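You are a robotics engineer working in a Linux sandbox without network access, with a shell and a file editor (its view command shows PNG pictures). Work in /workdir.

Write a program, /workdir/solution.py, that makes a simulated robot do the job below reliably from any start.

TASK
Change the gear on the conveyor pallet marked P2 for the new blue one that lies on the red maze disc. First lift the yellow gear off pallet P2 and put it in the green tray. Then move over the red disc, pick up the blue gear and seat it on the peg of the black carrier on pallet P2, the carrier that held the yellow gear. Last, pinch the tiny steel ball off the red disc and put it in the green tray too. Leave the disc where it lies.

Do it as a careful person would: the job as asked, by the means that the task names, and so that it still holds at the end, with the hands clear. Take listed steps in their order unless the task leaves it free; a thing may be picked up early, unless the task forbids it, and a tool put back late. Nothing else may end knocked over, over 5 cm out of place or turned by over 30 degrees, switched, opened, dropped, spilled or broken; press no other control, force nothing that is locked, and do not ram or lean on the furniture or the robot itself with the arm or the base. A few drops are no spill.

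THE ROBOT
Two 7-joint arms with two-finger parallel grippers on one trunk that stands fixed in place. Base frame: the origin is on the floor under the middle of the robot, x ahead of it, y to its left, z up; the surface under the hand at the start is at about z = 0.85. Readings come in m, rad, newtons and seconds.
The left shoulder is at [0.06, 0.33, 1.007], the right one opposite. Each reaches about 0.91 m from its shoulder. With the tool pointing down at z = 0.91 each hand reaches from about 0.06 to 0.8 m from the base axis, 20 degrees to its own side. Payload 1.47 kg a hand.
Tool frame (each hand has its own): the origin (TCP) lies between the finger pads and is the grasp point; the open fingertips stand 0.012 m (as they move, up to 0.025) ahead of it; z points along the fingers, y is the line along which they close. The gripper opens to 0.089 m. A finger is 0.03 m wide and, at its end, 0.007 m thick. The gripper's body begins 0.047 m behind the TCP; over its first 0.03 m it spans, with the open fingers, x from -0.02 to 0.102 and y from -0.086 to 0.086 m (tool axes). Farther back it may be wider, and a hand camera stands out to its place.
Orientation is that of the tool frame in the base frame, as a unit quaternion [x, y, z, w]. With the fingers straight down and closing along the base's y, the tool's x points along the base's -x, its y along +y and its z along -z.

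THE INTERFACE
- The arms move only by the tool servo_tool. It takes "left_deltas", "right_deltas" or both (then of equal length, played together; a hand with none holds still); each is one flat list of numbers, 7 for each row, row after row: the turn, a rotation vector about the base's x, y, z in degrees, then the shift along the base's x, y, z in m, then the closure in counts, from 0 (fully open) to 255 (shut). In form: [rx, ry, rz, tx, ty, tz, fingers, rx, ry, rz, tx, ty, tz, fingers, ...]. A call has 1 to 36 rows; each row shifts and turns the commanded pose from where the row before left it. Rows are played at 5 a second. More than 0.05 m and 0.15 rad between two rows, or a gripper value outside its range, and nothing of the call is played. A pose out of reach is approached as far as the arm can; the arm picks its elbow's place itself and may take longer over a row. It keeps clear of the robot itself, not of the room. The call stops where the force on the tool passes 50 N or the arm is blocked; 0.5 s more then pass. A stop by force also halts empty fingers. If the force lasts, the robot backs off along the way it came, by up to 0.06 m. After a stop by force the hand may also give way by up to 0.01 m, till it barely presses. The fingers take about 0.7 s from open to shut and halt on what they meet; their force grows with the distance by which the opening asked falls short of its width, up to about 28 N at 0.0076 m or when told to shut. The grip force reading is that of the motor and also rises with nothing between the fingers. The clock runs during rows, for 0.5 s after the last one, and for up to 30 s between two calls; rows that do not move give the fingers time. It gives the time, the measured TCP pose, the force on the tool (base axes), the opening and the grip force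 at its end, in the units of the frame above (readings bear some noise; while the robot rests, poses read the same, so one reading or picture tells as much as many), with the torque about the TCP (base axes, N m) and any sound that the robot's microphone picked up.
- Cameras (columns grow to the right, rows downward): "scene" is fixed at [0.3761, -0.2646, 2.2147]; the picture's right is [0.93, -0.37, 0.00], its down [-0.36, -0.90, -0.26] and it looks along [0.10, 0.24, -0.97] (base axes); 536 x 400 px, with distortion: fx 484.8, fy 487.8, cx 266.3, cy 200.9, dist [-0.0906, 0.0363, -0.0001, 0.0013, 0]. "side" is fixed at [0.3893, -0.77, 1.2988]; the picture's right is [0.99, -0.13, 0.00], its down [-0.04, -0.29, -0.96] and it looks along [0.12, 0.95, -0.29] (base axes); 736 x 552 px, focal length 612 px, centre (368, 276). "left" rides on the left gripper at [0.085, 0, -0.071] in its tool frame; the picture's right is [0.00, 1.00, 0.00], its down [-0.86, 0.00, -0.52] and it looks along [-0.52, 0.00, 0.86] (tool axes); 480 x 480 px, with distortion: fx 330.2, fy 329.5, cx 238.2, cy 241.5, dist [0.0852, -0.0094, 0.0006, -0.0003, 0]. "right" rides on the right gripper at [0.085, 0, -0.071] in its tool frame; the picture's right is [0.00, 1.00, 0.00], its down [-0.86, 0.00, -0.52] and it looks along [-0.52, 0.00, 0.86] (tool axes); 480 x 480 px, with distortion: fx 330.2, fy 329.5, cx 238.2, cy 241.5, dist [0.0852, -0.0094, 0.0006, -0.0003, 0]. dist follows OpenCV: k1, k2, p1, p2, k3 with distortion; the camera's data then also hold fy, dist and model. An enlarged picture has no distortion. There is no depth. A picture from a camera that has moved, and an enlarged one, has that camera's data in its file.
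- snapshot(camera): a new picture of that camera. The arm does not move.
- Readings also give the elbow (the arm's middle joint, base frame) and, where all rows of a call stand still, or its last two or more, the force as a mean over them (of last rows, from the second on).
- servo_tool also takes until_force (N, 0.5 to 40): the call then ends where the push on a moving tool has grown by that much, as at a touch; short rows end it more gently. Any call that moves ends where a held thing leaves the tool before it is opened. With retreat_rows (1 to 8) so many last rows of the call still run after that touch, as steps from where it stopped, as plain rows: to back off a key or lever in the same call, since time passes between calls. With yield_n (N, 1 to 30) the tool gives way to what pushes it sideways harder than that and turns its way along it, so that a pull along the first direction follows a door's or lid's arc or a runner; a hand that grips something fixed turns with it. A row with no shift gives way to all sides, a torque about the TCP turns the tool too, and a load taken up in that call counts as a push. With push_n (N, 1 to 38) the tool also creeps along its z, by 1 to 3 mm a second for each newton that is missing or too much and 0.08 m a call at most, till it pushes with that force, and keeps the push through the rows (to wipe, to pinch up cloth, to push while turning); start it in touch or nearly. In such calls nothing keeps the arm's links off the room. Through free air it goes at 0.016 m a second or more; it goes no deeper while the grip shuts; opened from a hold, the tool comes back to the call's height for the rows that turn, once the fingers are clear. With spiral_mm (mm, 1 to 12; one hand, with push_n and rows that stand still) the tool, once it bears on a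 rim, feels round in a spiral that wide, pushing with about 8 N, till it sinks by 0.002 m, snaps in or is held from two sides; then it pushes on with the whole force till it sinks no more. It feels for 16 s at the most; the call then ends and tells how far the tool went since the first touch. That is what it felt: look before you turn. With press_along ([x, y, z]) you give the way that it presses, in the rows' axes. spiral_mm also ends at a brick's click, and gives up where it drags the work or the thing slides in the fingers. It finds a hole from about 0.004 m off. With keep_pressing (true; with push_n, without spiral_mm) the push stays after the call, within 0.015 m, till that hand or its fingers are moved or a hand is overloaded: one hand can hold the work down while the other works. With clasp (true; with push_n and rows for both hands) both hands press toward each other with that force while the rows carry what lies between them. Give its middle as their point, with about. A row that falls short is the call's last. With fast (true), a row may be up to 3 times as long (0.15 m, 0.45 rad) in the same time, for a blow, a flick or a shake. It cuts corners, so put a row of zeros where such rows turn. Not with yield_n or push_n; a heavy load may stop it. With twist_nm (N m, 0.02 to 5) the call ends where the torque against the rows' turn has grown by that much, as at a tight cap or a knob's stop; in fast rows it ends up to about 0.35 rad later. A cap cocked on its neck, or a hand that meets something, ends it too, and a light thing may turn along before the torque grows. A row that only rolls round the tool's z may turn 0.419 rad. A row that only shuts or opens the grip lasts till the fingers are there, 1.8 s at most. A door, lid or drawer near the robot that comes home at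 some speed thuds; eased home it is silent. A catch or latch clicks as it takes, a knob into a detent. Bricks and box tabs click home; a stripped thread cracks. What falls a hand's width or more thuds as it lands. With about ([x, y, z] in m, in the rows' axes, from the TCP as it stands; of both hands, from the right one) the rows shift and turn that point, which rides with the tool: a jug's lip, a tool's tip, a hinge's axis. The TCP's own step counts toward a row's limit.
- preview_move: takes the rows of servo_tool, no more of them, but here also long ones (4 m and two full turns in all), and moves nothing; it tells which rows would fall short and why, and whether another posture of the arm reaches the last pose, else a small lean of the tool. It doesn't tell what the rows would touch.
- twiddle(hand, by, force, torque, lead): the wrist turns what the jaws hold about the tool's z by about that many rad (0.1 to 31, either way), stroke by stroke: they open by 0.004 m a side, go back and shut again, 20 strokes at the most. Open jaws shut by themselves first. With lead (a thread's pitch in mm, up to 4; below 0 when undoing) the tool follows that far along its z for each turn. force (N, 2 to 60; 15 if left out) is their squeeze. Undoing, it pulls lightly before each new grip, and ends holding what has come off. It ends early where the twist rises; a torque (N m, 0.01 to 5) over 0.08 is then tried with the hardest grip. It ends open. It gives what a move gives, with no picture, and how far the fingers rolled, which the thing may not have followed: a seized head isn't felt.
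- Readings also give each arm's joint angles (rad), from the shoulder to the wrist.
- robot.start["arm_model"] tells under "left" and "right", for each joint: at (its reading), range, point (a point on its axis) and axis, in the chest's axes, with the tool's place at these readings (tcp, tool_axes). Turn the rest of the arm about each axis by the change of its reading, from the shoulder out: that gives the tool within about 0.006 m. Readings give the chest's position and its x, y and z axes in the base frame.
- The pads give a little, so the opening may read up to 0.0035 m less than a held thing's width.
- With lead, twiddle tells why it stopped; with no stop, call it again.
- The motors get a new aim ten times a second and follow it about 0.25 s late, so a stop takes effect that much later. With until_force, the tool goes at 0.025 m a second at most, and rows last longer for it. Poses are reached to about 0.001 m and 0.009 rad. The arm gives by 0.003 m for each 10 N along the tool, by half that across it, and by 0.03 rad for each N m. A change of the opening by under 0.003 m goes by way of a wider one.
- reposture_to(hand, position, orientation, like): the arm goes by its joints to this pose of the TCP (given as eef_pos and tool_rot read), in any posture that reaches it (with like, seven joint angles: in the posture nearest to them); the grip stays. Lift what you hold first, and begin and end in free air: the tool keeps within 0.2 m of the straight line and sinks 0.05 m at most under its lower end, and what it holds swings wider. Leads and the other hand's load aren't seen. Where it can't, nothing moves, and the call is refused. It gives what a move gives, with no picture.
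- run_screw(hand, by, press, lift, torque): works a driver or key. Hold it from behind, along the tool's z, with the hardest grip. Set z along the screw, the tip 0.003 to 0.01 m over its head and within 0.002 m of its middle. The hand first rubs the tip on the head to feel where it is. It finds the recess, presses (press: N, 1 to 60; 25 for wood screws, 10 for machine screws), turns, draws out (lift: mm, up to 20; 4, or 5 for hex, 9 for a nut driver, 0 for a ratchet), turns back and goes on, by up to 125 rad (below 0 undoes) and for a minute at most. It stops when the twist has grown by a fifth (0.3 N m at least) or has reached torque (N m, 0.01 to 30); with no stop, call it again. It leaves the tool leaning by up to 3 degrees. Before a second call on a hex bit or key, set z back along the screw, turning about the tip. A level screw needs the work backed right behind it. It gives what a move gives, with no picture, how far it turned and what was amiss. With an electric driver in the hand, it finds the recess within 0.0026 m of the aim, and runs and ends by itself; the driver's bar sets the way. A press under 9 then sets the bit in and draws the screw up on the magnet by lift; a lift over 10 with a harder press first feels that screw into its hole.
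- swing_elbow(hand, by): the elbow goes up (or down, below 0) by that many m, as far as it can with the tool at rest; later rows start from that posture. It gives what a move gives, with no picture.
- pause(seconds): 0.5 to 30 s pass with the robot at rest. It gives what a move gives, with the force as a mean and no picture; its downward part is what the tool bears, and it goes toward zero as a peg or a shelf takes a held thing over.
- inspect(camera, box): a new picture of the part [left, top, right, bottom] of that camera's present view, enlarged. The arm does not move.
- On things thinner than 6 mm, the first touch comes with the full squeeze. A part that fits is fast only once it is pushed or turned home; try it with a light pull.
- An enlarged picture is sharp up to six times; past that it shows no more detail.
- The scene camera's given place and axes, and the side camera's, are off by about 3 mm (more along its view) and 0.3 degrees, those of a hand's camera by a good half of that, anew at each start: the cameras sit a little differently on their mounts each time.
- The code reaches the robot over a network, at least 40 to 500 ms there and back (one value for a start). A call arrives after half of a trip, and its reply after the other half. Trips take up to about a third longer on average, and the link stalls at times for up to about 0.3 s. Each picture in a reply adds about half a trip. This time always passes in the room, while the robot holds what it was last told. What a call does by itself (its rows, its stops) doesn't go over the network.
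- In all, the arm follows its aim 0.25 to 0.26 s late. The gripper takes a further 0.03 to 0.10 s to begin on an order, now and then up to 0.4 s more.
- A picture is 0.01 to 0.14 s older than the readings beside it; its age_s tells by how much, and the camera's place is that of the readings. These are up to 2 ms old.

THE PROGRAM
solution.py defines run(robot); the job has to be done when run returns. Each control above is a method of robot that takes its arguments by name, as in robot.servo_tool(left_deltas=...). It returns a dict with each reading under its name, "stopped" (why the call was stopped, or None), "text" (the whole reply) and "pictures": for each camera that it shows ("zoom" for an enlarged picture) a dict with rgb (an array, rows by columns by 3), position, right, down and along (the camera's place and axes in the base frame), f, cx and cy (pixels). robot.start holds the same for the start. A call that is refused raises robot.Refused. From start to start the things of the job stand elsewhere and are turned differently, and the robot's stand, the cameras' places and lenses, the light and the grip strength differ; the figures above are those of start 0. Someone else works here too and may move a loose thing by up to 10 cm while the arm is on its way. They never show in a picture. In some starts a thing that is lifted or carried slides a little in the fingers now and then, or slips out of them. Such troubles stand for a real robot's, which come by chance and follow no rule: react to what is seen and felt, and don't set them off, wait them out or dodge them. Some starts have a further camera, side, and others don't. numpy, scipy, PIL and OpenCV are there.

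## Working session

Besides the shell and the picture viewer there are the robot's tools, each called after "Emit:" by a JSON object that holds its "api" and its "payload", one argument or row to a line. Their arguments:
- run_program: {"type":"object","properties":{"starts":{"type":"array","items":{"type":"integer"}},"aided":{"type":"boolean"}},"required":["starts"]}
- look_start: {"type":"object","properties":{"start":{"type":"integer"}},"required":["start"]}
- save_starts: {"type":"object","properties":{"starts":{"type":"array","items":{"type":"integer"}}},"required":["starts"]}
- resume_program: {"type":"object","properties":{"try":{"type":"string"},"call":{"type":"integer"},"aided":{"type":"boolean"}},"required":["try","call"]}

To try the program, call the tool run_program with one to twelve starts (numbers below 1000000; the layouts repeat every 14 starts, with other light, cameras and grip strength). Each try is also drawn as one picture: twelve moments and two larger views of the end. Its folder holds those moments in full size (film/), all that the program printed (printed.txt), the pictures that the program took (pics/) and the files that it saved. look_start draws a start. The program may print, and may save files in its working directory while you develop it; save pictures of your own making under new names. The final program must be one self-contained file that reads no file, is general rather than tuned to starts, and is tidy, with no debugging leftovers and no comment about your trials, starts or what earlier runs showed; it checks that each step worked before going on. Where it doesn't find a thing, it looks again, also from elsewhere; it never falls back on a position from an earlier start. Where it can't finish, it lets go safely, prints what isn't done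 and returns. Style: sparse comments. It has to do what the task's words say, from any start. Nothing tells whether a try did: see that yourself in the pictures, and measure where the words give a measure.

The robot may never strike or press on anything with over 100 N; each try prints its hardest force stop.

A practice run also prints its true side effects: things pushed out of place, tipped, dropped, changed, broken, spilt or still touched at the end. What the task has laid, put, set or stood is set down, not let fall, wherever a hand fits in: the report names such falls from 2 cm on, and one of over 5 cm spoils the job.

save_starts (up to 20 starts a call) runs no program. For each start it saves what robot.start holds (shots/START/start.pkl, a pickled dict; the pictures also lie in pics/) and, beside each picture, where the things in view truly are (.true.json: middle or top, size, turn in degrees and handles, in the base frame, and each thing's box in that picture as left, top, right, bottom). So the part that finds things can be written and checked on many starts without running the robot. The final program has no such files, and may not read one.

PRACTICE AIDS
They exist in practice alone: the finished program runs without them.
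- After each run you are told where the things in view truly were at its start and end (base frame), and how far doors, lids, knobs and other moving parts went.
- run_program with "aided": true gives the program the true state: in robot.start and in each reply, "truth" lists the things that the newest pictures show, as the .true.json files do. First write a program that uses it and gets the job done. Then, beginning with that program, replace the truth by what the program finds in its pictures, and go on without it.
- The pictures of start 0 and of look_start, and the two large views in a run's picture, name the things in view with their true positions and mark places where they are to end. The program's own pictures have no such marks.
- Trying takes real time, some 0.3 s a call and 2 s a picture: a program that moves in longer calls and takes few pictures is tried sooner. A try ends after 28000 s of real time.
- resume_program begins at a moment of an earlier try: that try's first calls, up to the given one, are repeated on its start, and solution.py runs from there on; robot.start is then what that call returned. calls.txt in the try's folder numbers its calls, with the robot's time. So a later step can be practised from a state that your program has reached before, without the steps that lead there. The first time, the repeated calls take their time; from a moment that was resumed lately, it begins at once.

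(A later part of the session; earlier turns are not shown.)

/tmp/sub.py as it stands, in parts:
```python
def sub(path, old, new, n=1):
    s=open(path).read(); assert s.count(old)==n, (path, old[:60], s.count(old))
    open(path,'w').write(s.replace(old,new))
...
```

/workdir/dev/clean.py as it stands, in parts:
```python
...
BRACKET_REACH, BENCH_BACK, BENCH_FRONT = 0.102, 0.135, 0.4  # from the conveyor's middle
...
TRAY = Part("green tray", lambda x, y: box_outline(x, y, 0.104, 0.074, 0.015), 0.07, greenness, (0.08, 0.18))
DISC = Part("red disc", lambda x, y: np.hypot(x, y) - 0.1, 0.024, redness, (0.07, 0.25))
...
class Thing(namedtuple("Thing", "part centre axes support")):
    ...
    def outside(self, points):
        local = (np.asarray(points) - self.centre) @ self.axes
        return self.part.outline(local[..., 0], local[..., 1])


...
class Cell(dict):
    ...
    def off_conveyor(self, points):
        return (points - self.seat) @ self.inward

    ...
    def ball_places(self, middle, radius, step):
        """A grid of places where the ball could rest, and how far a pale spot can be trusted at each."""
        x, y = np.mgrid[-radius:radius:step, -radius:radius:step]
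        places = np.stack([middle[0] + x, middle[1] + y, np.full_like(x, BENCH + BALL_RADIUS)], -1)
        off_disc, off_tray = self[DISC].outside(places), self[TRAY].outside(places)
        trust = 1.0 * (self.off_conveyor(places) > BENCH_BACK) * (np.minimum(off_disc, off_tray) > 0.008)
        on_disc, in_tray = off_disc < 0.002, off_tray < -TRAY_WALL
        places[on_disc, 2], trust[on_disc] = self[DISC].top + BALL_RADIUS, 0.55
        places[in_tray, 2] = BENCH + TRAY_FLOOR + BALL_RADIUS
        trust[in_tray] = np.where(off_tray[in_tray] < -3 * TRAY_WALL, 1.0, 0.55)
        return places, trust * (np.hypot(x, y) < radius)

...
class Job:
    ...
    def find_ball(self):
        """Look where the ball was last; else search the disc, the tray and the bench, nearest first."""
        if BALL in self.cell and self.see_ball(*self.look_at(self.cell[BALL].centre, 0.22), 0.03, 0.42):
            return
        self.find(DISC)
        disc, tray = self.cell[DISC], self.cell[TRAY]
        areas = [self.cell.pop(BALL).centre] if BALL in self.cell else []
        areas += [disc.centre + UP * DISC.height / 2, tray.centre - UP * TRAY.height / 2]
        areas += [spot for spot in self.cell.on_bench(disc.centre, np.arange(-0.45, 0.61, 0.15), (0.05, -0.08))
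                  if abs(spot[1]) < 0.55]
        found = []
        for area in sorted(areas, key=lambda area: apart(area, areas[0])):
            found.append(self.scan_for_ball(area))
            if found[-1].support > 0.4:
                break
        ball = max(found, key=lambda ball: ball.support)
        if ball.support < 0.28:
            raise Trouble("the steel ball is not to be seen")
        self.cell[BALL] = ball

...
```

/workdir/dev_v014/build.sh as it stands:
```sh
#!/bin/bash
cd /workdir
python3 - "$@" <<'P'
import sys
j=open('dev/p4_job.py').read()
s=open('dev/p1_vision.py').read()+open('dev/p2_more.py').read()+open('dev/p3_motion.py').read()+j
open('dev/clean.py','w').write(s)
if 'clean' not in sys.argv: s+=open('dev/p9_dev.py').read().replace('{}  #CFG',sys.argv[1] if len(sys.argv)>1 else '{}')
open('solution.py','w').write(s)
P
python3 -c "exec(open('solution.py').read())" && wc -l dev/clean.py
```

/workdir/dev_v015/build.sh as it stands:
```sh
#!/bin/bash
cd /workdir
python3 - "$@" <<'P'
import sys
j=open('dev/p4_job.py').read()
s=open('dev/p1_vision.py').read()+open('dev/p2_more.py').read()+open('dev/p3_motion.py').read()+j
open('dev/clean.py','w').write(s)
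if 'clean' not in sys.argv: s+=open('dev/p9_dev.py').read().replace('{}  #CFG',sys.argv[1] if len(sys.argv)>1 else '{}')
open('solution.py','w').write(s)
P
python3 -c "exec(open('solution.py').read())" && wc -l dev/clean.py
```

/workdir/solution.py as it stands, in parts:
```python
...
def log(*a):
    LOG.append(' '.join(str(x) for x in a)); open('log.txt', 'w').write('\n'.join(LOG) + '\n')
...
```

Emit:
{"api": "run_program", "payload": {
  "starts": [2,3,12],
  "aided": true
}}

```text
start 2: the program ran to its end; ended at 1423 s after 863 calls; force stops 0; side effects: none; picture: runs/039_start2/film.png
truly, at the start (base frame, m): 9-tooth gear middle [0.733, -0.144, 1.026], turned -73.0 degrees; good tray top [0.486, 0.235, 0.854], turned -30.0 degrees; 12-tooth gear middle [0.46, -0.06, 0.892], turned -90.0 degrees; carrier top [0.732, -0.143, 1.008], turned -90.0 degrees; steel ball middle [0.447, -0.115, 0.878], turned -112.0 degrees; maze disc middle [0.44, -0.06, 0.862], turned -90.0 degrees; passed-parts tray middle [0.486, 0.235, 0.885], turned -30.0 degrees; gear carrier middle [0.732, -0.143, 1.015], turned -90.0 degrees; conveyor pallet middle [0.732, -0.143, 0.995], turned -90.0 degrees
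truly, at the end (base frame, m): 9-tooth gear middle [0.498, 0.236, 0.872], turned -69.0 degrees; good tray top [0.486, 0.234, 0.854], turned -29.0 degrees; 12-tooth gear middle [0.733, -0.141, 1.026], turned -70.0 degrees; carrier top [0.734, -0.142, 1.008], turned -90.0 degrees; steel ball middle [0.432, 0.265, 0.858], turned -60.0 degrees; start button middle [0.352, -0.607, 0.918], slid to -0.0 (shut 0.0, open 0.004); stop button middle [0.352, -0.663, 0.918], slid to -0.0 (shut 0.0, open 0.004); jog button middle [0.352, -0.719, 0.918], slid to -0.0 (shut 0.0, open 0.004); mode switch middle [0.428, -0.612, 0.924], turned to 0.0 degrees (shut 0.0, open 90.0); loading stop switch middle [0.428, -0.678, 0.924], turned to 0.0 degrees (shut 0.0, open 90.0); check button middle [0.352, -0.775, 0.918], slid to -0.0 (shut 0.0, open 0.004); inspection stop switch middle [0.428, -0.744, 0.924], turned to 0.0 degrees (shut 0.0, open 90.0); reset button middle [0.352, -0.831, 0.918], slid to -0.0 (shut 0.0, open 0.004); ring light switch middle [0.428, -0.81, 0.924], turned to 0.0 degrees (shut 0.0, open 90.0); 10-tooth gear middle [0.36, 0.8, 0.868], turned 90.0 degrees
truly, parts that move: start button slides from 0 (shut) to 4 (open) mm: -0 at the start, -0 to -0 on the way, -0 at the end; stop button slides from 0 (shut) to 4 (open) mm: -0 at the start, -0 to -0 on the way, -0 at the end; jog button slides from 0 (shut) to 4 (open) mm: -0 at the start, -0 to -0 on the way, -0 at the end; mode switch turns from 0 (shut) to 90 (open) degrees: 0 at the start, 0 to 0 on the way, 0 at the end; loading stop switch turns from 0 (shut) to 90 (open) degrees: 0 at the start, 0 to 0 on the way, 0 at the end; check button slides from 0 (shut) to 4 (open) mm: -0 at the start, -0 to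 -0 on the way, -0 at the end; inspection stop switch turns from 0 (shut) to 90 (open) degrees: 0 at the start, 0 to 0 on the way, 0 at the end; reset button slides from 0 (shut) to 4 (open) mm: -0 at the start, -0 to -0 on the way, -0 at the end
misplaced conv
Setback: misplaced
misplaced conv
Setback: misplaced
Setback: the left hand does not see the steel ball under it
reposture
Setback: the left hand does not see the steel ball under it
Setback: the left hand missed the steel ball
reposture
Setback: the left hand does not see the steel ball under it
reposture
Setback: the left hand does not see the steel ball under it
reposture
Setback: the left hand does not see the steel ball under it
Setback: the left hand does not see the steel ball under it
Setback: the left hand does not see the steel ball under it
reposture
Setback: the left hand does not see the steel ball under it
end 1423.2 pictures 462

start 3: the program ran to its end; ended at 362 s after 152 calls; force stops 0; side effects: none; picture: runs/039_start3/film.png
truly, at the start (base frame, m): 9-tooth gear middle [0.783, -0.094, 1.026], turned -73.0 degrees; good tray top [0.471, 0.461, 0.854], turned 110.0 degrees; 12-tooth gear middle [0.51, -0.01, 0.892], turned -90.0 degrees; carrier top [0.782, -0.093, 1.008], turned -90.0 degrees; start button middle [0.402, -0.557, 0.918], slid to -0.0 (shut 0.0, open 0.004); mode switch middle [0.478, -0.562, 0.924], turned to 0.0 degrees (shut 0.0, open 90.0); stop button middle [0.402, -0.613, 0.918], slid to -0.0 (shut 0.0, open 0.004); loading stop switch middle [0.478, -0.628, 0.924], turned to 0.0 degrees (shut 0.0, open 90.0); jog button middle [0.402, -0.669, 0.918], slid to -0.0 (shut 0.0, open 0.004); inspection stop switch middle [0.478, -0.694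, 0.924], turned to 0.0 degrees (shut 0.0, open 90.0); check button middle [0.402, -0.725, 0.918], slid to -0.0 (shut 0.0, open 0.004); ring light switch middle [0.478, -0.76, 0.924], turned to 0.0 degrees (shut 0.0, open 90.0); reset button middle [0.402, -0.781, 0.918], slid to -0.0 (shut 0.0, open 0.004); speed dial middle [0.562, -0.782, 0.924], turned to 90.0 degrees (shut 0.0, open 180.0); emergency stop middle [0.425, -0.865, 0.946], slid to 0.0 (shut 0.0, open 0.009)
truly, at the end (base frame, m): 9-tooth gear middle [0.484, 0.457, 0.872], turned -60.0 degrees; good tray top [0.471, 0.461, 0.854], turned 110.0 degrees; 12-tooth gear middle [0.783, -0.092, 1.026], turned -170.0 degrees; carrier top [0.782, -0.093, 1.008], turned -90.0 degrees; steel ball middle [0.453, 0.519, 0.858], turned 86.0 degrees; start button middle [0.402, -0.557, 0.918], slid to -0.0 (shut 0.0, open 0.004); stop button middle [0.402, -0.613, 0.918], slid to -0.0 (shut 0.0, open 0.004); jog button middle [0.402, -0.669, 0.918], slid to -0.0 (shut 0.0, open 0.004); check button middle [0.402, -0.725, 0.918], slid to -0.0 (shut 0.0, open 0.004); mode switch middle [0.478, -0.562, 0.924], turned to 0.0 degrees (shut 0.0, open 90.0); loading stop switch middle [0.478, -0.628, 0.924], turned to 0.0 degrees (shut 0.0, open 90.0); reset button middle [0.402, -0.781, 0.918], slid to -0.0 (shut 0.0, open 0.004); inspection stop switch middle [0.478, -0.694, 0.924], turned to 0.0 degrees (shut 0.0, open 90.0); ring light switch middle [0.478, -0.76, 0.924], turned to 0.0 degrees (shut 0.0, open 90.0); passed-parts tray middle [0.471, 0.461, 0.885], turned 110.0 degrees; emergency stop middle [0.425, -0.865, 0.946], slid to 0.0 (shut 0.0, open 0.009)
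truly, parts that move: start button slides from 0 (shut) to 4 (open) mm: -0 at the start, -0 to -0 on the way, -0 at the end; mode switch turns from 0 (shut) to 90 (open) degrees: 0 at the start, 0 to 0 on the way, 0 at the end; stop button slides from 0 (shut) to 4 (open) mm: -0 at the start, -0 to -0 on the way, -0 at the end; loading stop switch turns from 0 (shut) to 90 (open) degrees: 0 at the start, 0 to 0 on the way, 0 at the end; jog button slides from 0 (shut) to 4 (open) mm: -0 at the start, -0 to -0 on the way, -0 at the end; inspection stop switch turns from 0 (shut) to 90 (open) degrees: 0 at the start, 0 to 0 on the way, 0 at the end; check button slides from 0 (shut) to 4 (open) mm: -0 at the start, -0 to -0 on the way, -0 at the end; ring light switch turns from 0 (shut) to 90 (open) degrees: 0 at the start, 0 to 0 on the way, 0 at the end
misplaced conv
Setback: misplaced
reposture
end 361.5 pictures 42

start 12: the program ran to its end; ended at 343 s after 168 calls; force stops 0; side effects: none; picture: runs/039_start12/film.png
truly, at the start (base frame, m): 9-tooth gear middle [0.683, -0.144, 1.026], turned -73.0 degrees; good tray top [0.395, 0.304, 0.854], turned -10.0 degrees; 12-tooth gear middle [0.41, -0.06, 0.892], turned -90.0 degrees; carrier top [0.682, -0.143, 1.008], turned -90.0 degrees; steel ball middle [0.475, -0.086, 0.878], turned -161.0 degrees; mode switch middle [0.378, -0.612, 0.924], turned to 0.0 degrees (shut 0.0, open 90.0); loading stop switch middle [0.378, -0.678, 0.924], turned to 0.0 degrees (shut 0.0, open 90.0); inspection stop switch middle [0.378, -0.744, 0.924], turned to 0.0 degrees (shut 0.0, open 90.0); stop button middle [0.302, -0.663, 0.918], slid to -0.0 (shut 0.0, open 0.004); start button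 middle [0.302, -0.607, 0.918], slid to -0.0 (shut 0.0, open 0.004); speed dial middle [0.462, -0.832, 0.924], turned to 90.0 degrees (shut 0.0, open 180.0); jog button middle [0.302, -0.719, 0.918], slid to -0.0 (shut 0.0, open 0.004); ring light switch middle [0.378, -0.81, 0.924], turned to 0.0 degrees (shut 0.0, open 90.0); check button middle [0.302, -0.775, 0.918], slid to -0.0 (shut 0.0, open 0.004); reset button middle [0.302, -0.831, 0.918], slid to -0.0 (shut 0.0, open 0.004); main switch middle [0.456, -0.92, 0.922], turned to 90.0 degrees (shut 0.0, open 90.0)
truly, at the end (base frame, m): 9-tooth gear middle [0.408, 0.313, 0.872], turned -90.0 degrees; good tray top [0.395, 0.304, 0.854], turned -9.0 degrees; 12-tooth gear middle [0.681, -0.143, 1.026], turned -100.0 degrees; carrier top [0.682, -0.143, 1.008], turned -90.0 degrees; steel ball middle [0.341, 0.312, 0.858], turned -120.0 degrees; start button middle [0.302, -0.607, 0.918], slid to -0.0 (shut 0.0, open 0.004); stop button middle [0.302, -0.663, 0.918], slid to -0.0 (shut 0.0, open 0.004); jog button middle [0.302, -0.719, 0.918], slid to -0.0 (shut 0.0, open 0.004); mode switch middle [0.378, -0.612, 0.924], turned to 0.0 degrees (shut 0.0, open 90.0); loading stop switch middle [0.378, -0.678, 0.924], turned to 0.0 degrees (shut 0.0, open 90.0); check button middle [0.302, -0.775, 0.918], slid to -0.0 (shut 0.0, open 0.004); inspection stop switch middle [0.378, -0.744, 0.924], turned to 0.0 degrees (shut 0.0, open 90.0); reset button middle [0.302, -0.831, 0.918], slid to -0.0 (shut 0.0, open 0.004); ring light switch middle [0.378, -0.81, 0.924], turned to 0.0 degrees (shut 0.0, open 90.0); 10-tooth gear middle [0.31, 0.8, 0.868], turned 90.0 degrees; emergency stop middle [0.325, -0.915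, 0.946], slid to 0.0 (shut 0.0, open 0.009)
truly, parts that move: mode switch turns from 0 (shut) to 90 (open) degrees: 0 at the start, 0 to 0 on the way, 0 at the end; loading stop switch turns from 0 (shut) to 90 (open) degrees: 0 at the start, 0 to 0 on the way, 0 at the end; inspection stop switch turns from 0 (shut) to 90 (open) degrees: 0 at the start, 0 to 0 on the way, 0 at the end; stop button slides from 0 (shut) to 4 (open) mm: -0 at the start, -0 to -0 on the way, -0 at the end; start button slides from 0 (shut) to 4 (open) mm: -0 at the start, -0 to -0 on the way, -0 at the end; speed dial turns from 0 (shut) to 180 (open) degrees: 90 at the start, 90 to 90 on the way, 90 at the end; jog button slides from 0 (shut) to 4 (open) mm: -0 at the start, -0 to -0 on the way, -0 at the end; ring light switch turns from 0 (shut) to 90 (open) degrees: 0 at the start, 0 to 0 on the way, 0 at the end
misplaced conv
Setback: misplaced
misplaced conv
Setback: misplaced
reposture
end 343.2 pictures 43
```

```bash
cd /workdir && grep -n "scan\| ball \|TROUBLE\|PLAN\|DREW\|truth steel\|see red" runs/039_start2/log.txt | cut -c1-150 | head -130
```

```text
7: see red disc True [0.438, -0.059, 0.862] err [-1.6, 1.2, 0.0] yaw -170 lean 0.0 sup 0.54 0.1s
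17:PLAN yellow gear ('right', 22, None) 5.2s
56:TROUBLE misplaced
60:      truth steel ball [0.519, -0.162, 0.854] tilt 50
73:DREW
78:PLAN yellow gear ('right', 22, None) 3.4s
112: see red disc True [0.453, -0.05, 0.862] err [1.0, -0.2, 0.0] yaw -170 lean 0.0 sup 0.92 0.0s
116:PLAN blue gear ('right', 30, None) 0.1s
148:TROUBLE misplaced
154: see red disc True [0.453, -0.05, 0.862] err [1.0, 0.1, 0.0] yaw -170 lean 0.0 sup 0.94 0.0s
168:DREW
173:PLAN blue gear ('right', 30, None) 0.0s
218: see red disc True [0.454, -0.051, 0.862] err [1.7, -0.6, 0.0] yaw -170 lean 0.0 sup 0.92 0.0s
237: scan [0.388, 0.036, 0.854] err [-131.1, 197.6, 0.0] sup 0.44 9.4s
238:PLAN steel ball None 0.3s
239:PLAN steel ball ('left', 0, None) 0.7s
245: ball False [0.388, 0.036, 0.854] err [-131.1, 197.6, 0.0] sup 0.44 0.4s
246:TROUBLE the left hand does not see the steel ball under it
251: see red disc True [0.452, -0.049, 0.862] err [0.4, 0.7, 0.0] yaw -170 lean 0.0 sup 0.94 0.0s
270: scan [0.453, -0.052, 0.878] err [-66.2, 110.2, 24.0] sup 0.32 9.4s
289: scan [0.3, -0.041, 0.854] err [-219.3, 121.4, 0.0] sup 0.50 6.7s
290:PLAN steel ball ('left', 0, None) 0.2s
298: ball False [0.3, -0.041, 0.854] err [-219.3, 121.4, 0.0] sup 0.50 0.2s
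299:TROUBLE the left hand does not see the steel ball under it
304: see red disc True [0.452, -0.05, 0.862] err [-0.3, 0.0, 0.0] yaw -170 lean 0.0 sup 0.94 0.0s
323: scan [0.423, 0.008, 0.878] err [-95.9, 169.7, 24.0] sup 0.35 7.2s
342: scan [0.452, -0.052, 0.878] err [-67.2, 110.0, 24.0] sup 0.36 5.3s
361: scan [0.456, -0.051, 0.878] err [-62.9, 111.3, 24.0] sup 0.49 5.7s
362:PLAN steel ball ('left', 0, None) 0.3s
367: ball True [0.455, -0.052, 0.878] err [-64.1, 109.6, 24.0] sup 0.47 0.1s
373:TROUBLE the left hand missed the steel ball
378: see red disc True [0.452, -0.05, 0.862] err [-0.5, 0.4, 0.0] yaw -170 lean 0.0 sup 0.94 0.0s
400: scan [0.423, 0.007, 0.878] err [-95.7, 169.5, 24.0] sup 0.31 8.3s
419: scan [0.385, -0.006, 0.878] err [-133.7, 155.6, 24.0] sup 0.43 6.8s
420:PLAN steel ball ('left', 0, None) 0.2s
425: ball False [0.385, -0.006, 0.878] err [-133.7, 155.6, 24.0] sup 0.43 0.1s
426:TROUBLE the left hand does not see the steel ball under it
431: see red disc True [0.451, -0.049, 0.862] err [-2.0, 1.0, 0.0] yaw -170 lean 0.0 sup 0.94 0.0s
450: scan [0.526, -0.128, 0.854] err [6.6, 34.1, 0.0] sup 0.32 10.1s
472: scan [0.3, -0.041, 0.854] err [-218.5, 121.4, -0.0] sup 0.45 5.2s
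473:PLAN steel ball ('left', 0, None) 0.2s
478: ball False [0.3, -0.041, 0.854] err [-218.5, 121.4, -0.0] sup 0.45 0.1s
479:TROUBLE the left hand does not see the steel ball under it
484: see red disc True [0.452, -0.05, 0.862] err [-1.1, 0.5, 0.0] yaw -170 lean 0.0 sup 0.94 0.0s
503: scan [0.541, 0.012, 0.854] err [21.7, 174.0, 0.0] sup 0.31 6.1s
525: scan [0.449, -0.05, 0.878] err [-69.9, 112.4, 24.0] sup 0.32 5.1s
544: scan [0.456, -0.051, 0.878] err [-62.6, 111.4, 24.0] sup 0.38 9.1s
557: scan [0.3, 0.128, 0.854] err [-218.7, 290.4, -0.0] sup 0.51 3.3s
558:PLAN steel ball ('left', 0, None) 0.2s
563: ball False [0.3, 0.128, 0.854] err [-218.7, 290.4, -0.0] sup 0.51 0.2s
564:TROUBLE the left hand does not see the steel ball under it
569: see red disc True [0.451, -0.049, 0.862] err [-1.9, 0.6, 0.0] yaw -170 lean 0.0 sup 0.94 0.0s
588: scan [0.529, 0.026, 0.854] err [10.1, 187.7, 0.0] sup 0.34 5.7s
607: scan [0.449, -0.049, 0.878] err [-69.8, 112.7, 24.0] sup 0.31 8.0s
630: scan [0.457, -0.049, 0.878] err [-62.1, 112.7, 24.0] sup 0.39 7.2s
649: scan [0.301, 0.13, 0.854] err [-218.1, 291.8, -0.0] sup 0.42 4.3s
650:PLAN steel ball ('left', 0, None) 0.2s
655: ball False [0.301, 0.13, 0.854] err [-218.1, 291.8, -0.0] sup 0.42 0.1s
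656:TROUBLE the left hand does not see the steel ball under it
661: see red disc True [0.453, -0.05, 0.862] err [-0.4, 0.5, 0.0] yaw -170 lean 0.0 sup 0.92 0.0s
683: scan [0.53, 0.026, 0.854] err [11.2, 188.0, -0.0] sup 0.31 4.9s
704: scan [0.45, -0.05, 0.878] err [-69.2, 112.0, 24.0] sup 0.32 4.1s
724: scan [0.455, -0.051, 0.878] err [-63.8, 110.9, 24.0] sup 0.38 4.5s
743: scan [0.301, 0.058, 0.854] err [-217.6, 219.8, 0.0] sup 0.41 6.4s
744:PLAN steel ball ('left', 0, None) 0.2s
749: ball False [0.301, 0.058, 0.854] err [-217.6, 219.8, 0.0] sup 0.41 0.2s
750:TROUBLE the left hand does not see the steel ball under it
755: see red disc True [0.453, -0.049, 0.862] err [-0.2, 1.0, 0.0] yaw -170 lean 0.0 sup 0.94 0.0s
774: scan [0.541, -0.112, 0.854] err [22.4, 50.4, 0.0] sup 0.31 6.6s
796: scan [0.299, -0.065, 0.854] err [-219.9, 96.7, -0.0] sup 0.33 5.6s
815: scan [0.457, -0.049, 0.878] err [-62.2, 112.9, 24.0] sup 0.40 5.3s
834: scan [0.417, 0.204, 0.858] err [-101.7, 365.7, 4.0] sup 0.39 5.1s
853: scan [0.298, -0.216, 0.854] err [-220.6, -54.3, -0.0] sup 0.45 4.7s
854:PLAN steel ball ('left', 0, None) 0.3s
859: ball False [0.298, -0.216, 0.854] err [-220.6, -54.3, -0.0] sup 0.45 0.3s
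860:TROUBLE the left hand does not see the steel ball under it
865: see red disc True [0.451, -0.049, 0.862] err [-1.9, 0.8, 0.0] yaw -170 lean 0.0 sup 0.94 0.0s
885: scan [0.55, -0.007, 0.854] err [31.4, 155.4, 0.0] sup 0.33 10.2s
905: scan [0.449, -0.05, 0.878] err [-70.0, 112.4, 24.0] sup 0.32 9.7s
924: scan [0.456, -0.048, 0.878] err [-62.6, 114.2, 24.0] sup 0.40 4.6s
943: scan [0.417, 0.204, 0.858] err [-101.7, 365.8, 4.0] sup 0.38 11.1s
962: scan [0.298, -0.216, 0.854] err [-220.8, -54.1, -0.0] sup 0.35 8.3s
981: scan [0.5, 0.198, 0.858] err [-18.6, 360.1, 4.0] sup 0.27 9.4s
994: scan [0.519, -0.162, 0.854] err [0.1, -0.2, -0.0] sup 1.02 10.4s
995:PLAN steel ball ('left', 0, None) 0.3s
1000: ball True [0.519, -0.162, 0.854] err [-0.1, -0.2, 0.0] sup 1.05 0.1s
1005:      truth steel ball [0.519, -0.163, 0.871] tilt 53
1007:      truth steel ball [0.431, 0.267, 0.956] tilt 53
1011:      truth steel ball [0.434, 0.268, 0.882] tilt 53
1013:      truth steel ball [0.432, 0.266, 0.873] tilt 53
1015:      truth steel ball [0.433, 0.266, 0.858] tilt 53
1023: ball True [0.434, 0.264, 0.858] err [1.5, -0.6, 0.0] sup 1.06 0.3s
```

```bash
cd /workdir && python3 - <<'P'
import re,glob,numpy as np,collections
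D=collections.defaultdict(list)
for f in sorted(glob.glob('runs/0[123]*/log.txt')):
    for l in open(f):
        m=re.match(r' (scan|ball True|ball False) \[(.*?)\] err \[(.*?)\] sup ([\d.]+)',l)
        if m and m[1]!='ball False':
            p=eval(m[2]);e=eval(m[3]); lev={0.854:'bench',0.858:'tray',0.878:'disc'}.get(p[2],p[2])
            D[(m[1],lev,bool(np.hypot(e[0],e[1])<5))].append((float(m[4]),p[0]))
for k in sorted(D,key=str):
    a=np.array(D[k]); print(k,len(a),np.percentile(a[:,0],[0,5,25,50,75,95,100]).round(2), 'edge' ,(a[:,1]<0.31).sum())
a=np.array(D[('scan','bench',False)]); print(np.sort(a[a[:,1]>0.31,0])[-15:])
P
```

```text
('ball True', 'bench', True) 25 [1.03 1.05 1.06 1.07 1.18 1.2  1.21] edge 13
('ball True', 'disc', False) 1 [0.47 0.47 0.47 0.47 0.47 0.47 0.47] edge 0
('ball True', 'disc', True) 75 [0.28 0.33 0.55 0.69 0.83 0.91 0.92] edge 12
('ball True', 'tray', False) 7 [0.44 0.48 0.56 0.59 0.61 0.62 0.63] edge 0
('ball True', 'tray', True) 72 [0.24 0.36 0.93 1.05 1.12 1.22 1.31] edge 10
('scan', 'bench', False) 33 [0.31 0.31 0.35 0.41 0.45 0.57 0.63] edge 15
('scan', 'bench', True) 3 [1.02 1.04 1.11 1.2  1.23 1.26 1.27] edge 0
('scan', 'disc', False) 17 [0.31 0.31 0.32 0.38 0.4  0.47 0.49] edge 0
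('scan', 'disc', True) 67 [0.52 0.62 0.72 0.79 0.82 0.88 0.9 ] edge 11
('scan', 'tray', False) 7 [0.27 0.3  0.38 0.67 0.68 0.7  0.7 ] edge 0
[0.32 0.33 0.34 0.34 0.36 0.36 0.37 0.38 0.4  0.4  0.42 0.43 0.43 0.44
 0.44]
```

```bash
cd /workdir && python3 - <<'P'
import re,glob,numpy as np
for f in sorted(glob.glob('runs/0[123]*/log.txt')):
    for l in open(f):
        m=re.match(r' (scan|ball True) \[(.*?)\] err \[(.*?)\] sup ([\d.]+)',l)
        if m:
            p=eval(m[2]);e=eval(m[3])
            if p[2]==0.858 and np.hypot(e[0],e[1])>5: print(f,l.strip())
            elif float(m[4])<0.45 and np.hypot(e[0],e[1])<5: print('weak',f,l.strip())
P
```

```text
weak runs/011_start11/log.txt ball True [0.381, -0.005, 0.878] err [0.5, -1.5, 0.0] sup 0.38 0.0s
weak runs/011_start11/log.txt ball True [0.42, 0.271, 0.858] err [1.3, -0.2, 0.0] sup 0.37 0.1s
weak runs/011_start12/log.txt ball True [0.472, -0.087, 0.878] err [-3.2, -1.3, 0.0] sup 0.38 0.1s
weak runs/011_start12/log.txt ball True [0.333, 0.313, 0.858] err [0.5, -0.1, 0.0] sup 0.24 0.1s
weak runs/011_start7/log.txt ball True [0.435, -0.103, 0.878] err [0.3, -0.6, -0.0] sup 0.38 0.0s
weak runs/011_start7/log.txt ball True [0.433, 0.406, 0.858] err [-0.2, -0.2, 0.0] sup 0.34 0.1s
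weak runs/012_start13/log.txt ball True [0.336, -0.038, 0.878] err [-2.6, -1.8, -0.0] sup 0.32 0.0s
weak runs/012_start13/log.txt ball True [0.425, 0.207, 0.858] err [-0.2, -1.6, 0.0] sup 0.40 0.1s
weak runs/012_start14/log.txt ball True [0.402, -0.095, 0.878] err [0.5, 2.8, 0.0] sup 0.28 0.0s
weak runs/012_start15/log.txt ball True [0.377, -0.089, 0.878] err [-2.5, -2.0, 0.0] sup 0.34 0.0s
weak runs/012_start15/log.txt ball True [0.479, 0.126, 0.858] err [-1.1, -1.0, -0.0] sup 0.31 0.1s
weak runs/012_start16/log.txt ball True [0.448, -0.118, 0.878] err [1.5, -3.2, 0.0] sup 0.32 0.0s
weak runs/012_start17/log.txt ball True [0.45, 0.062, 0.878] err [0.5, -0.9, 0.0] sup 0.36 0.0s
weak runs/012_start19/log.txt ball True [0.335, -0.15, 0.878] err [-0.5, -0.7, 0.0] sup 0.38 0.0s
weak runs/012_start19/log.txt ball True [0.351, 0.122, 0.858] err [-0.3, -0.3, 0.0] sup 0.43 0.1s
weak runs/012_start21/log.txt ball True [0.435, -0.103, 0.878] err [-0.2, -0.6, 0.0] sup 0.38 0.0s
weak runs/012_start21/log.txt ball True [0.435, 0.407, 0.858] err [1.2, 0.5, 0.0] sup 0.34 0.1s
weak runs/012_start22/log.txt ball True [0.218, -0.147, 0.878] err [0.7, -0.2, 0.0] sup 0.35 0.0s
weak runs/012_start8/log.txt ball True [0.221, -0.145, 0.878] err [4.0, 1.6, 0.0] sup 0.30 0.0s
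runs/017_start42/log.txt scan [0.6, 0.255, 0.858] err [160.5, 145.5, 4.0] sup 0.70 2.5s
runs/017_start42/log.txt scan [0.601, 0.255, 0.858] err [160.8, 145.6, 4.0] sup 0.67 2.5s
runs/017_start42/log.txt scan [0.601, 0.255, 0.858] err [160.8, 145.6, 4.0] sup 0.69 2.8s
runs/017_start42/log.txt ball True [0.6, 0.254, 0.858] err [160.4, 144.6, 4.0] sup 0.44 0.2s
runs/017_start42/log.txt scan [0.422, 0.257, 0.858] err [-17.6, 148.1, 4.0] sup 0.68 2.9s
runs/017_start42/log.txt ball True [0.422, 0.257, 0.858] err [-17.8, 147.9, 4.0] sup 0.57 0.2s
runs/017_start42/log.txt ball True [0.422, 0.257, 0.858] err [-17.9, 147.9, 4.0] sup 0.59 0.2s
runs/017_start42/log.txt ball True [0.422, 0.257, 0.858] err [-18.1, 147.9, 4.0] sup 0.61 0.2s
runs/017_start42/log.txt ball True [0.422, 0.257, 0.858] err [-18.1, 148.1, 4.0] sup 0.63 0.2s
runs/017_start42/log.txt ball True [0.422, 0.257, 0.858] err [-18.0, 148.1, 4.0] sup 0.56 0.2s
runs/017_start42/log.txt ball True [0.422, 0.257, 0.858] err [-17.8, 148.3, 4.0] sup 0.61 0.2s
weak runs/030_start61/log.txt ball True [0.335, -0.148, 0.878] err [-0.9, 0.9, 0.0] sup 0.44 0.1s
weak runs/031_start9/log.txt ball True [0.261, -0.168, 0.878] err [0.8, -1.1, 0.0] sup 0.41 0.2s
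runs/039_start2/log.txt scan [0.417, 0.204, 0.858] err [-101.7, 365.7, 4.0] sup 0.39 5.1s
runs/039_start2/log.txt scan [0.417, 0.204, 0.858] err [-101.7, 365.8, 4.0] sup 0.38 11.1s
runs/039_start2/log.txt scan [0.5, 0.198, 0.858] err [-18.6, 360.1, 4.0] sup 0.27 9.4s
```

```bash
cd /workdir && python3 - <<'P'
exec(open('/tmp/sub.py').read())
sub(m,'''        off_disc, off_tray = self[DISC].outside(places), self[TRAY].outside(places)
        trust = 1.0 * (self.off_conveyor(places) > BENCH_BACK) * (np.minimum(off_disc, off_tray) > 0.008)
''','''        out, off_disc, off_tray = self.off_conveyor(places), self[DISC].outside(places), self[TRAY].outside(places)
        trust = 0.8 * (out > BENCH_BACK) * (out < BENCH_FRONT + 0.02) * (np.minimum(off_disc, off_tray) > 0.008)
''')
sub(j,'''            if found[-1].support > 0.4:
''','''            if found[-1].support > 0.5:
''')
P
dev/build.sh; awk 'length>120{print FILENAME": "FNR}' dev/clean.py
```

```text
1386 dev/clean.py
```

Emit:
{"api": "run_program", "payload": {
  "starts": [101,106,111],
  "aided": true
}}

```text
start 101: the program ran to its end; ended at 277 s after 143 calls; force stops 0; side effects: none; picture: runs/040_start101/film.png
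truly, at the start (base frame, m): 9-tooth gear middle [0.783, -0.094, 1.026], turned -73.0 degrees; good tray top [0.471, 0.461, 0.854], turned 110.0 degrees; 12-tooth gear middle [0.51, -0.01, 0.892], turned -90.0 degrees; carrier top [0.782, -0.093, 1.008], turned -90.0 degrees; steel ball middle [0.449, 0.063, 0.878], turned -54.0 degrees; start button middle [0.402, -0.557, 0.918], slid to -0.0 (shut 0.0, open 0.004); mode switch middle [0.478, -0.562, 0.924], turned to 0.0 degrees (shut 0.0, open 90.0); stop button middle [0.402, -0.613, 0.918], slid to -0.0 (shut 0.0, open 0.004); loading stop switch middle [0.478, -0.628, 0.924], turned to 0.0 degrees (shut 0.0, open 90.0); jog button middle [0.402, -0.669, 0.918], slid to -0.0 (shut 0.0, open 0.004); inspection stop switch middle [0.478, -0.694, 0.924], turned to 0.0 degrees (shut 0.0, open 90.0); check button middle [0.402, -0.725, 0.918], slid to -0.0 (shut 0.0, open 0.004); ring light switch middle [0.478, -0.76, 0.924], turned to 0.0 degrees (shut 0.0, open 90.0); speed dial middle [0.562, -0.782, 0.924], turned to 90.0 degrees (shut 0.0, open 180.0); passed-parts tray middle [0.471, 0.461, 0.885], turned 110.0 degrees
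truly, at the end (base frame, m): 9-tooth gear middle [0.481, 0.471, 0.872], turned 10.0 degrees; good tray top [0.471, 0.461, 0.854], turned 110.0 degrees; 12-tooth gear middle [0.783, -0.092, 1.026], turned -140.0 degrees; carrier top [0.783, -0.092, 1.008], turned -90.0 degrees; steel ball middle [0.493, 0.403, 0.858], turned -94.0 degrees; start button middle [0.402, -0.557, 0.918], slid to -0.0 (shut 0.0, open 0.004); stop button middle [0.402, -0.613, 0.918], slid to -0.0 (shut 0.0, open 0.004); jog button middle [0.402, -0.669, 0.918], slid to -0.0 (shut 0.0, open 0.004); check button middle [0.402, -0.725, 0.918], slid to -0.0 (shut 0.0, open 0.004); mode switch middle [0.478, -0.562, 0.924], turned to 0.0 degrees (shut 0.0, open 90.0); loading stop switch middle [0.478, -0.628, 0.924], turned to 0.0 degrees (shut 0.0, open 90.0); reset button middle [0.402, -0.781, 0.918], slid to -0.0 (shut 0.0, open 0.004); inspection stop switch middle [0.478, -0.694, 0.924], turned to 0.0 degrees (shut 0.0, open 90.0); ring light switch middle [0.478, -0.76, 0.924], turned to 0.0 degrees (shut 0.0, open 90.0); passed-parts tray middle [0.471, 0.461, 0.885], turned 110.0 degrees; emergency stop middle [0.425, -0.865, 0.946], slid to 0.0 (shut 0.0, open 0.009)
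truly, parts that move: start button slides from 0 (shut) to 4 (open) mm: -0 at the start, -0 to -0 on the way, -0 at the end; mode switch turns from 0 (shut) to 90 (open) degrees: 0 at the start, 0 to 0 on the way, 0 at the end; stop button slides from 0 (shut) to 4 (open) mm: -0 at the start, -0 to -0 on the way, -0 at the end; loading stop switch turns from 0 (shut) to 90 (open) degrees: 0 at the start, 0 to 0 on the way, 0 at the end; jog button slides from 0 (shut) to 4 (open) mm: -0 at the start, -0 to -0 on the way, -0 at the end; inspection stop switch turns from 0 (shut) to 90 (open) degrees: 0 at the start, 0 to 0 on the way, 0 at the end; check button slides from 0 (shut) to 4 (open) mm: -0 at the start, -0 to -0 on the way, -0 at the end; ring light switch turns from 0 (shut) to 90 (open) degrees: 0 at the start, 0 to 0 on the way, 0 at the end
Setback: the left hand does not see the yellow gear under it
Setback: the yellow gear slipped out of the left hand
Setback: the yellow gear slipped out of the left hand
end 277.1 pictures 45

start 106: the program ran to its end; ended at 107 s after 62 calls; force stops 0; side effects: none; picture: runs/040_start106/film.png
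truly, at the start (base frame, m): 9-tooth gear middle [0.583, -0.194, 1.026], turned -73.0 degrees; good tray top [0.249, 0.232, 0.854], turned 143.0 degrees; 12-tooth gear middle [0.31, -0.11, 0.892], turned -90.0 degrees; carrier top [0.582, -0.193, 1.008], turned -90.0 degrees; steel ball middle [0.217, -0.147, 0.878], turned 112.0 degrees; gear carrier middle [0.582, -0.193, 1.015], turned -90.0 degrees; conveyor pallet middle [0.582, -0.193, 0.995], turned -90.0 degrees; maze disc middle [0.29, -0.11, 0.862], turned -90.0 degrees; conveyor pallet middle [0.583, 0.167, 0.995], turned -90.0 degrees; passed-parts tray middle [0.249, 0.232, 0.885], turned 143.0 degrees
truly, at the end (base frame, m): 9-tooth gear middle [0.248, 0.244, 0.872], turned -50.0 degrees; good tray top [0.249, 0.232, 0.854], turned 143.0 degrees; 12-tooth gear middle [0.31, -0.11, 0.892], turned -90.0 degrees; carrier top [0.582, -0.193, 1.008], turned -90.0 degrees; passed-parts tray middle [0.249, 0.232, 0.885], turned 143.0 degrees; conveyor pallet middle [0.583, 0.167, 0.995], turned -90.0 degrees; maze disc middle [0.29, -0.11, 0.862], turned -90.0 degrees
truly, parts that move: start button slides from 0 (shut) to 4 (open) mm: -0 at the start, -0 to -0 on the way, -0 at the end; mode switch turns from 0 (shut) to 90 (open) degrees: 0 at the start, 0 to 0 on the way, 0 at the end; stop button slides from 0 (shut) to 4 (open) mm: -0 at the start, -0 to -0 on the way, -0 at the end; loading stop switch turns from 0 (shut) to 90 (open) degrees: 0 at the start, 0 to 0 on the way, 0 at the end; jog button slides from 0 (shut) to 4 (open) mm: -0 at the start, -0 to -0 on the way, -0 at the end; inspection stop switch turns from 0 (shut) to 90 (open) degrees: 0 at the start, 0 to 0 on the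 way, 0 at the end; check button slides from 0 (shut) to 4 (open) mm: -0 at the start, -0 to -0 on the way, -0 at the end; ring light switch turns from 0 (shut) to 90 (open) degrees: 0 at the start, 0 to 0 on the way, 0 at the end
Setback: the right hand fell short
Setback: the right hand fell short
Setback: the right hand fell short
Setback: the right hand fell short
Setback: the right hand fell short
Setback: the right hand fell short
Setback: the right hand fell short
Setback: the right hand fell short
Setback: the right hand fell short
Setback: the right hand fell short
Setback: the right hand fell short
Setback: the right hand fell short
Setback: the right hand fell short
Setback: the right hand fell short
Setback: the right hand fell short
Setback: the right hand fell short
Setback: the right hand fell short
Setback: the right hand fell short
Setback: the right hand fell short
Setback: the right hand fell short
Setback: the right hand fell short
Setback: the right hand fell short
Setback: the right hand fell short
Setback: the right hand fell short
Not done: put the yellow gear in the tray; seat the blue gear on the peg; put the steel ball in the tray; check the result with the hands clear
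end 107.3 pictures 8

start 111: the program ran to its end; ended at 173 s after 90 calls; force stops 0; side effects: none; picture: runs/040_start111/film.png
truly, at the start (base frame, m): 9-tooth gear middle [0.683, -0.144, 1.026], turned -73.0 degrees; good tray top [0.414, 0.268, 0.854], turned -78.0 degrees; 12-tooth gear middle [0.41, -0.06, 0.892], turned -90.0 degrees; carrier top [0.682, -0.143, 1.008], turned -90.0 degrees; steel ball middle [0.339, -0.036, 0.878], turned 39.0 degrees; maze disc middle [0.39, -0.06, 0.862], turned -90.0 degrees; gear carrier middle [0.682, -0.143, 1.015], turned -90.0 degrees; conveyor pallet middle [0.682, -0.143, 0.995], turned -90.0 degrees; passed-parts tray middle [0.414, 0.268, 0.885], turned -78.0 degrees; loading stop finger middle [0.657, 0.13, 0.983], slid to -0.0 (shut 0.0, open 0.042); conveyor pallet middle [0.683, 0.217, 0.995], turned -90.0 degrees
truly, at the end (base frame, m): 9-tooth gear middle [0.424, 0.278, 0.872], turned -80.0 degrees; good tray top [0.414, 0.268, 0.854], turned -78.0 degrees; 12-tooth gear middle [0.683, -0.142, 1.026], turned -100.0 degrees; carrier top [0.683, -0.143, 1.008], turned -90.0 degrees; steel ball middle [0.429, 0.208, 0.858], turned 9.0 degrees; start button middle [0.302, -0.607, 0.918], slid to -0.0 (shut 0.0, open 0.004); stop button middle [0.302, -0.663, 0.918], slid to -0.0 (shut 0.0, open 0.004); jog button middle [0.302, -0.719, 0.918], slid to -0.0 (shut 0.0, open 0.004); mode switch middle [0.378, -0.612, 0.924], turned to 0.0 degrees (shut 0.0, open 90.0); loading stop switch middle [0.378, -0.678, 0.924], turned to 0.0 degrees (shut 0.0, open 90.0); check button middle [0.302, -0.775, 0.918], slid to -0.0 (shut 0.0, open 0.004); inspection stop switch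 middle [0.378, -0.744, 0.924], turned to 0.0 degrees (shut 0.0, open 90.0); reset button middle [0.302, -0.831, 0.918], slid to -0.0 (shut 0.0, open 0.004); ring light switch middle [0.378, -0.81, 0.924], turned to 0.0 degrees (shut 0.0, open 90.0); 10-tooth gear middle [0.31, 0.8, 0.868], turned 90.0 degrees; emergency stop middle [0.325, -0.915, 0.946], slid to 0.0 (shut 0.0, open 0.009)
truly, parts that move: loading stop finger slides from 0 (shut) to 42 (open) mm: -0 at the start, -0 to -0 on the way, -0 at the end; start button slides from 0 (shut) to 4 (open) mm: -0 at the start, -0 to -0 on the way, -0 at the end; stop button slides from 0 (shut) to 4 (open) mm: -0 at the start, -0 to -0 on the way, -0 at the end; mode switch turns from 0 (shut) to 90 (open) degrees: 0 at the start, 0 to 0 on the way, 0 at the end; jog button slides from 0 (shut) to 4 (open) mm: -0 at the start, -0 to -0 on the way, -0 at the end; loading stop switch turns from 0 (shut) to 90 (open) degrees: 0 at the start, 0 to 0 on the way, 0 at the end; check button slides from 0 (shut) to 4 (open) mm: -0 at the start, -0 to -0 on the way, -0 at the end; inspection stop switch turns from 0 (shut) to 90 (open) degrees: 0 at the start, 0 to 0 on the way, 0 at the end
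Setback: no hand can get a view of the place
end 171.6 pictures 31
```

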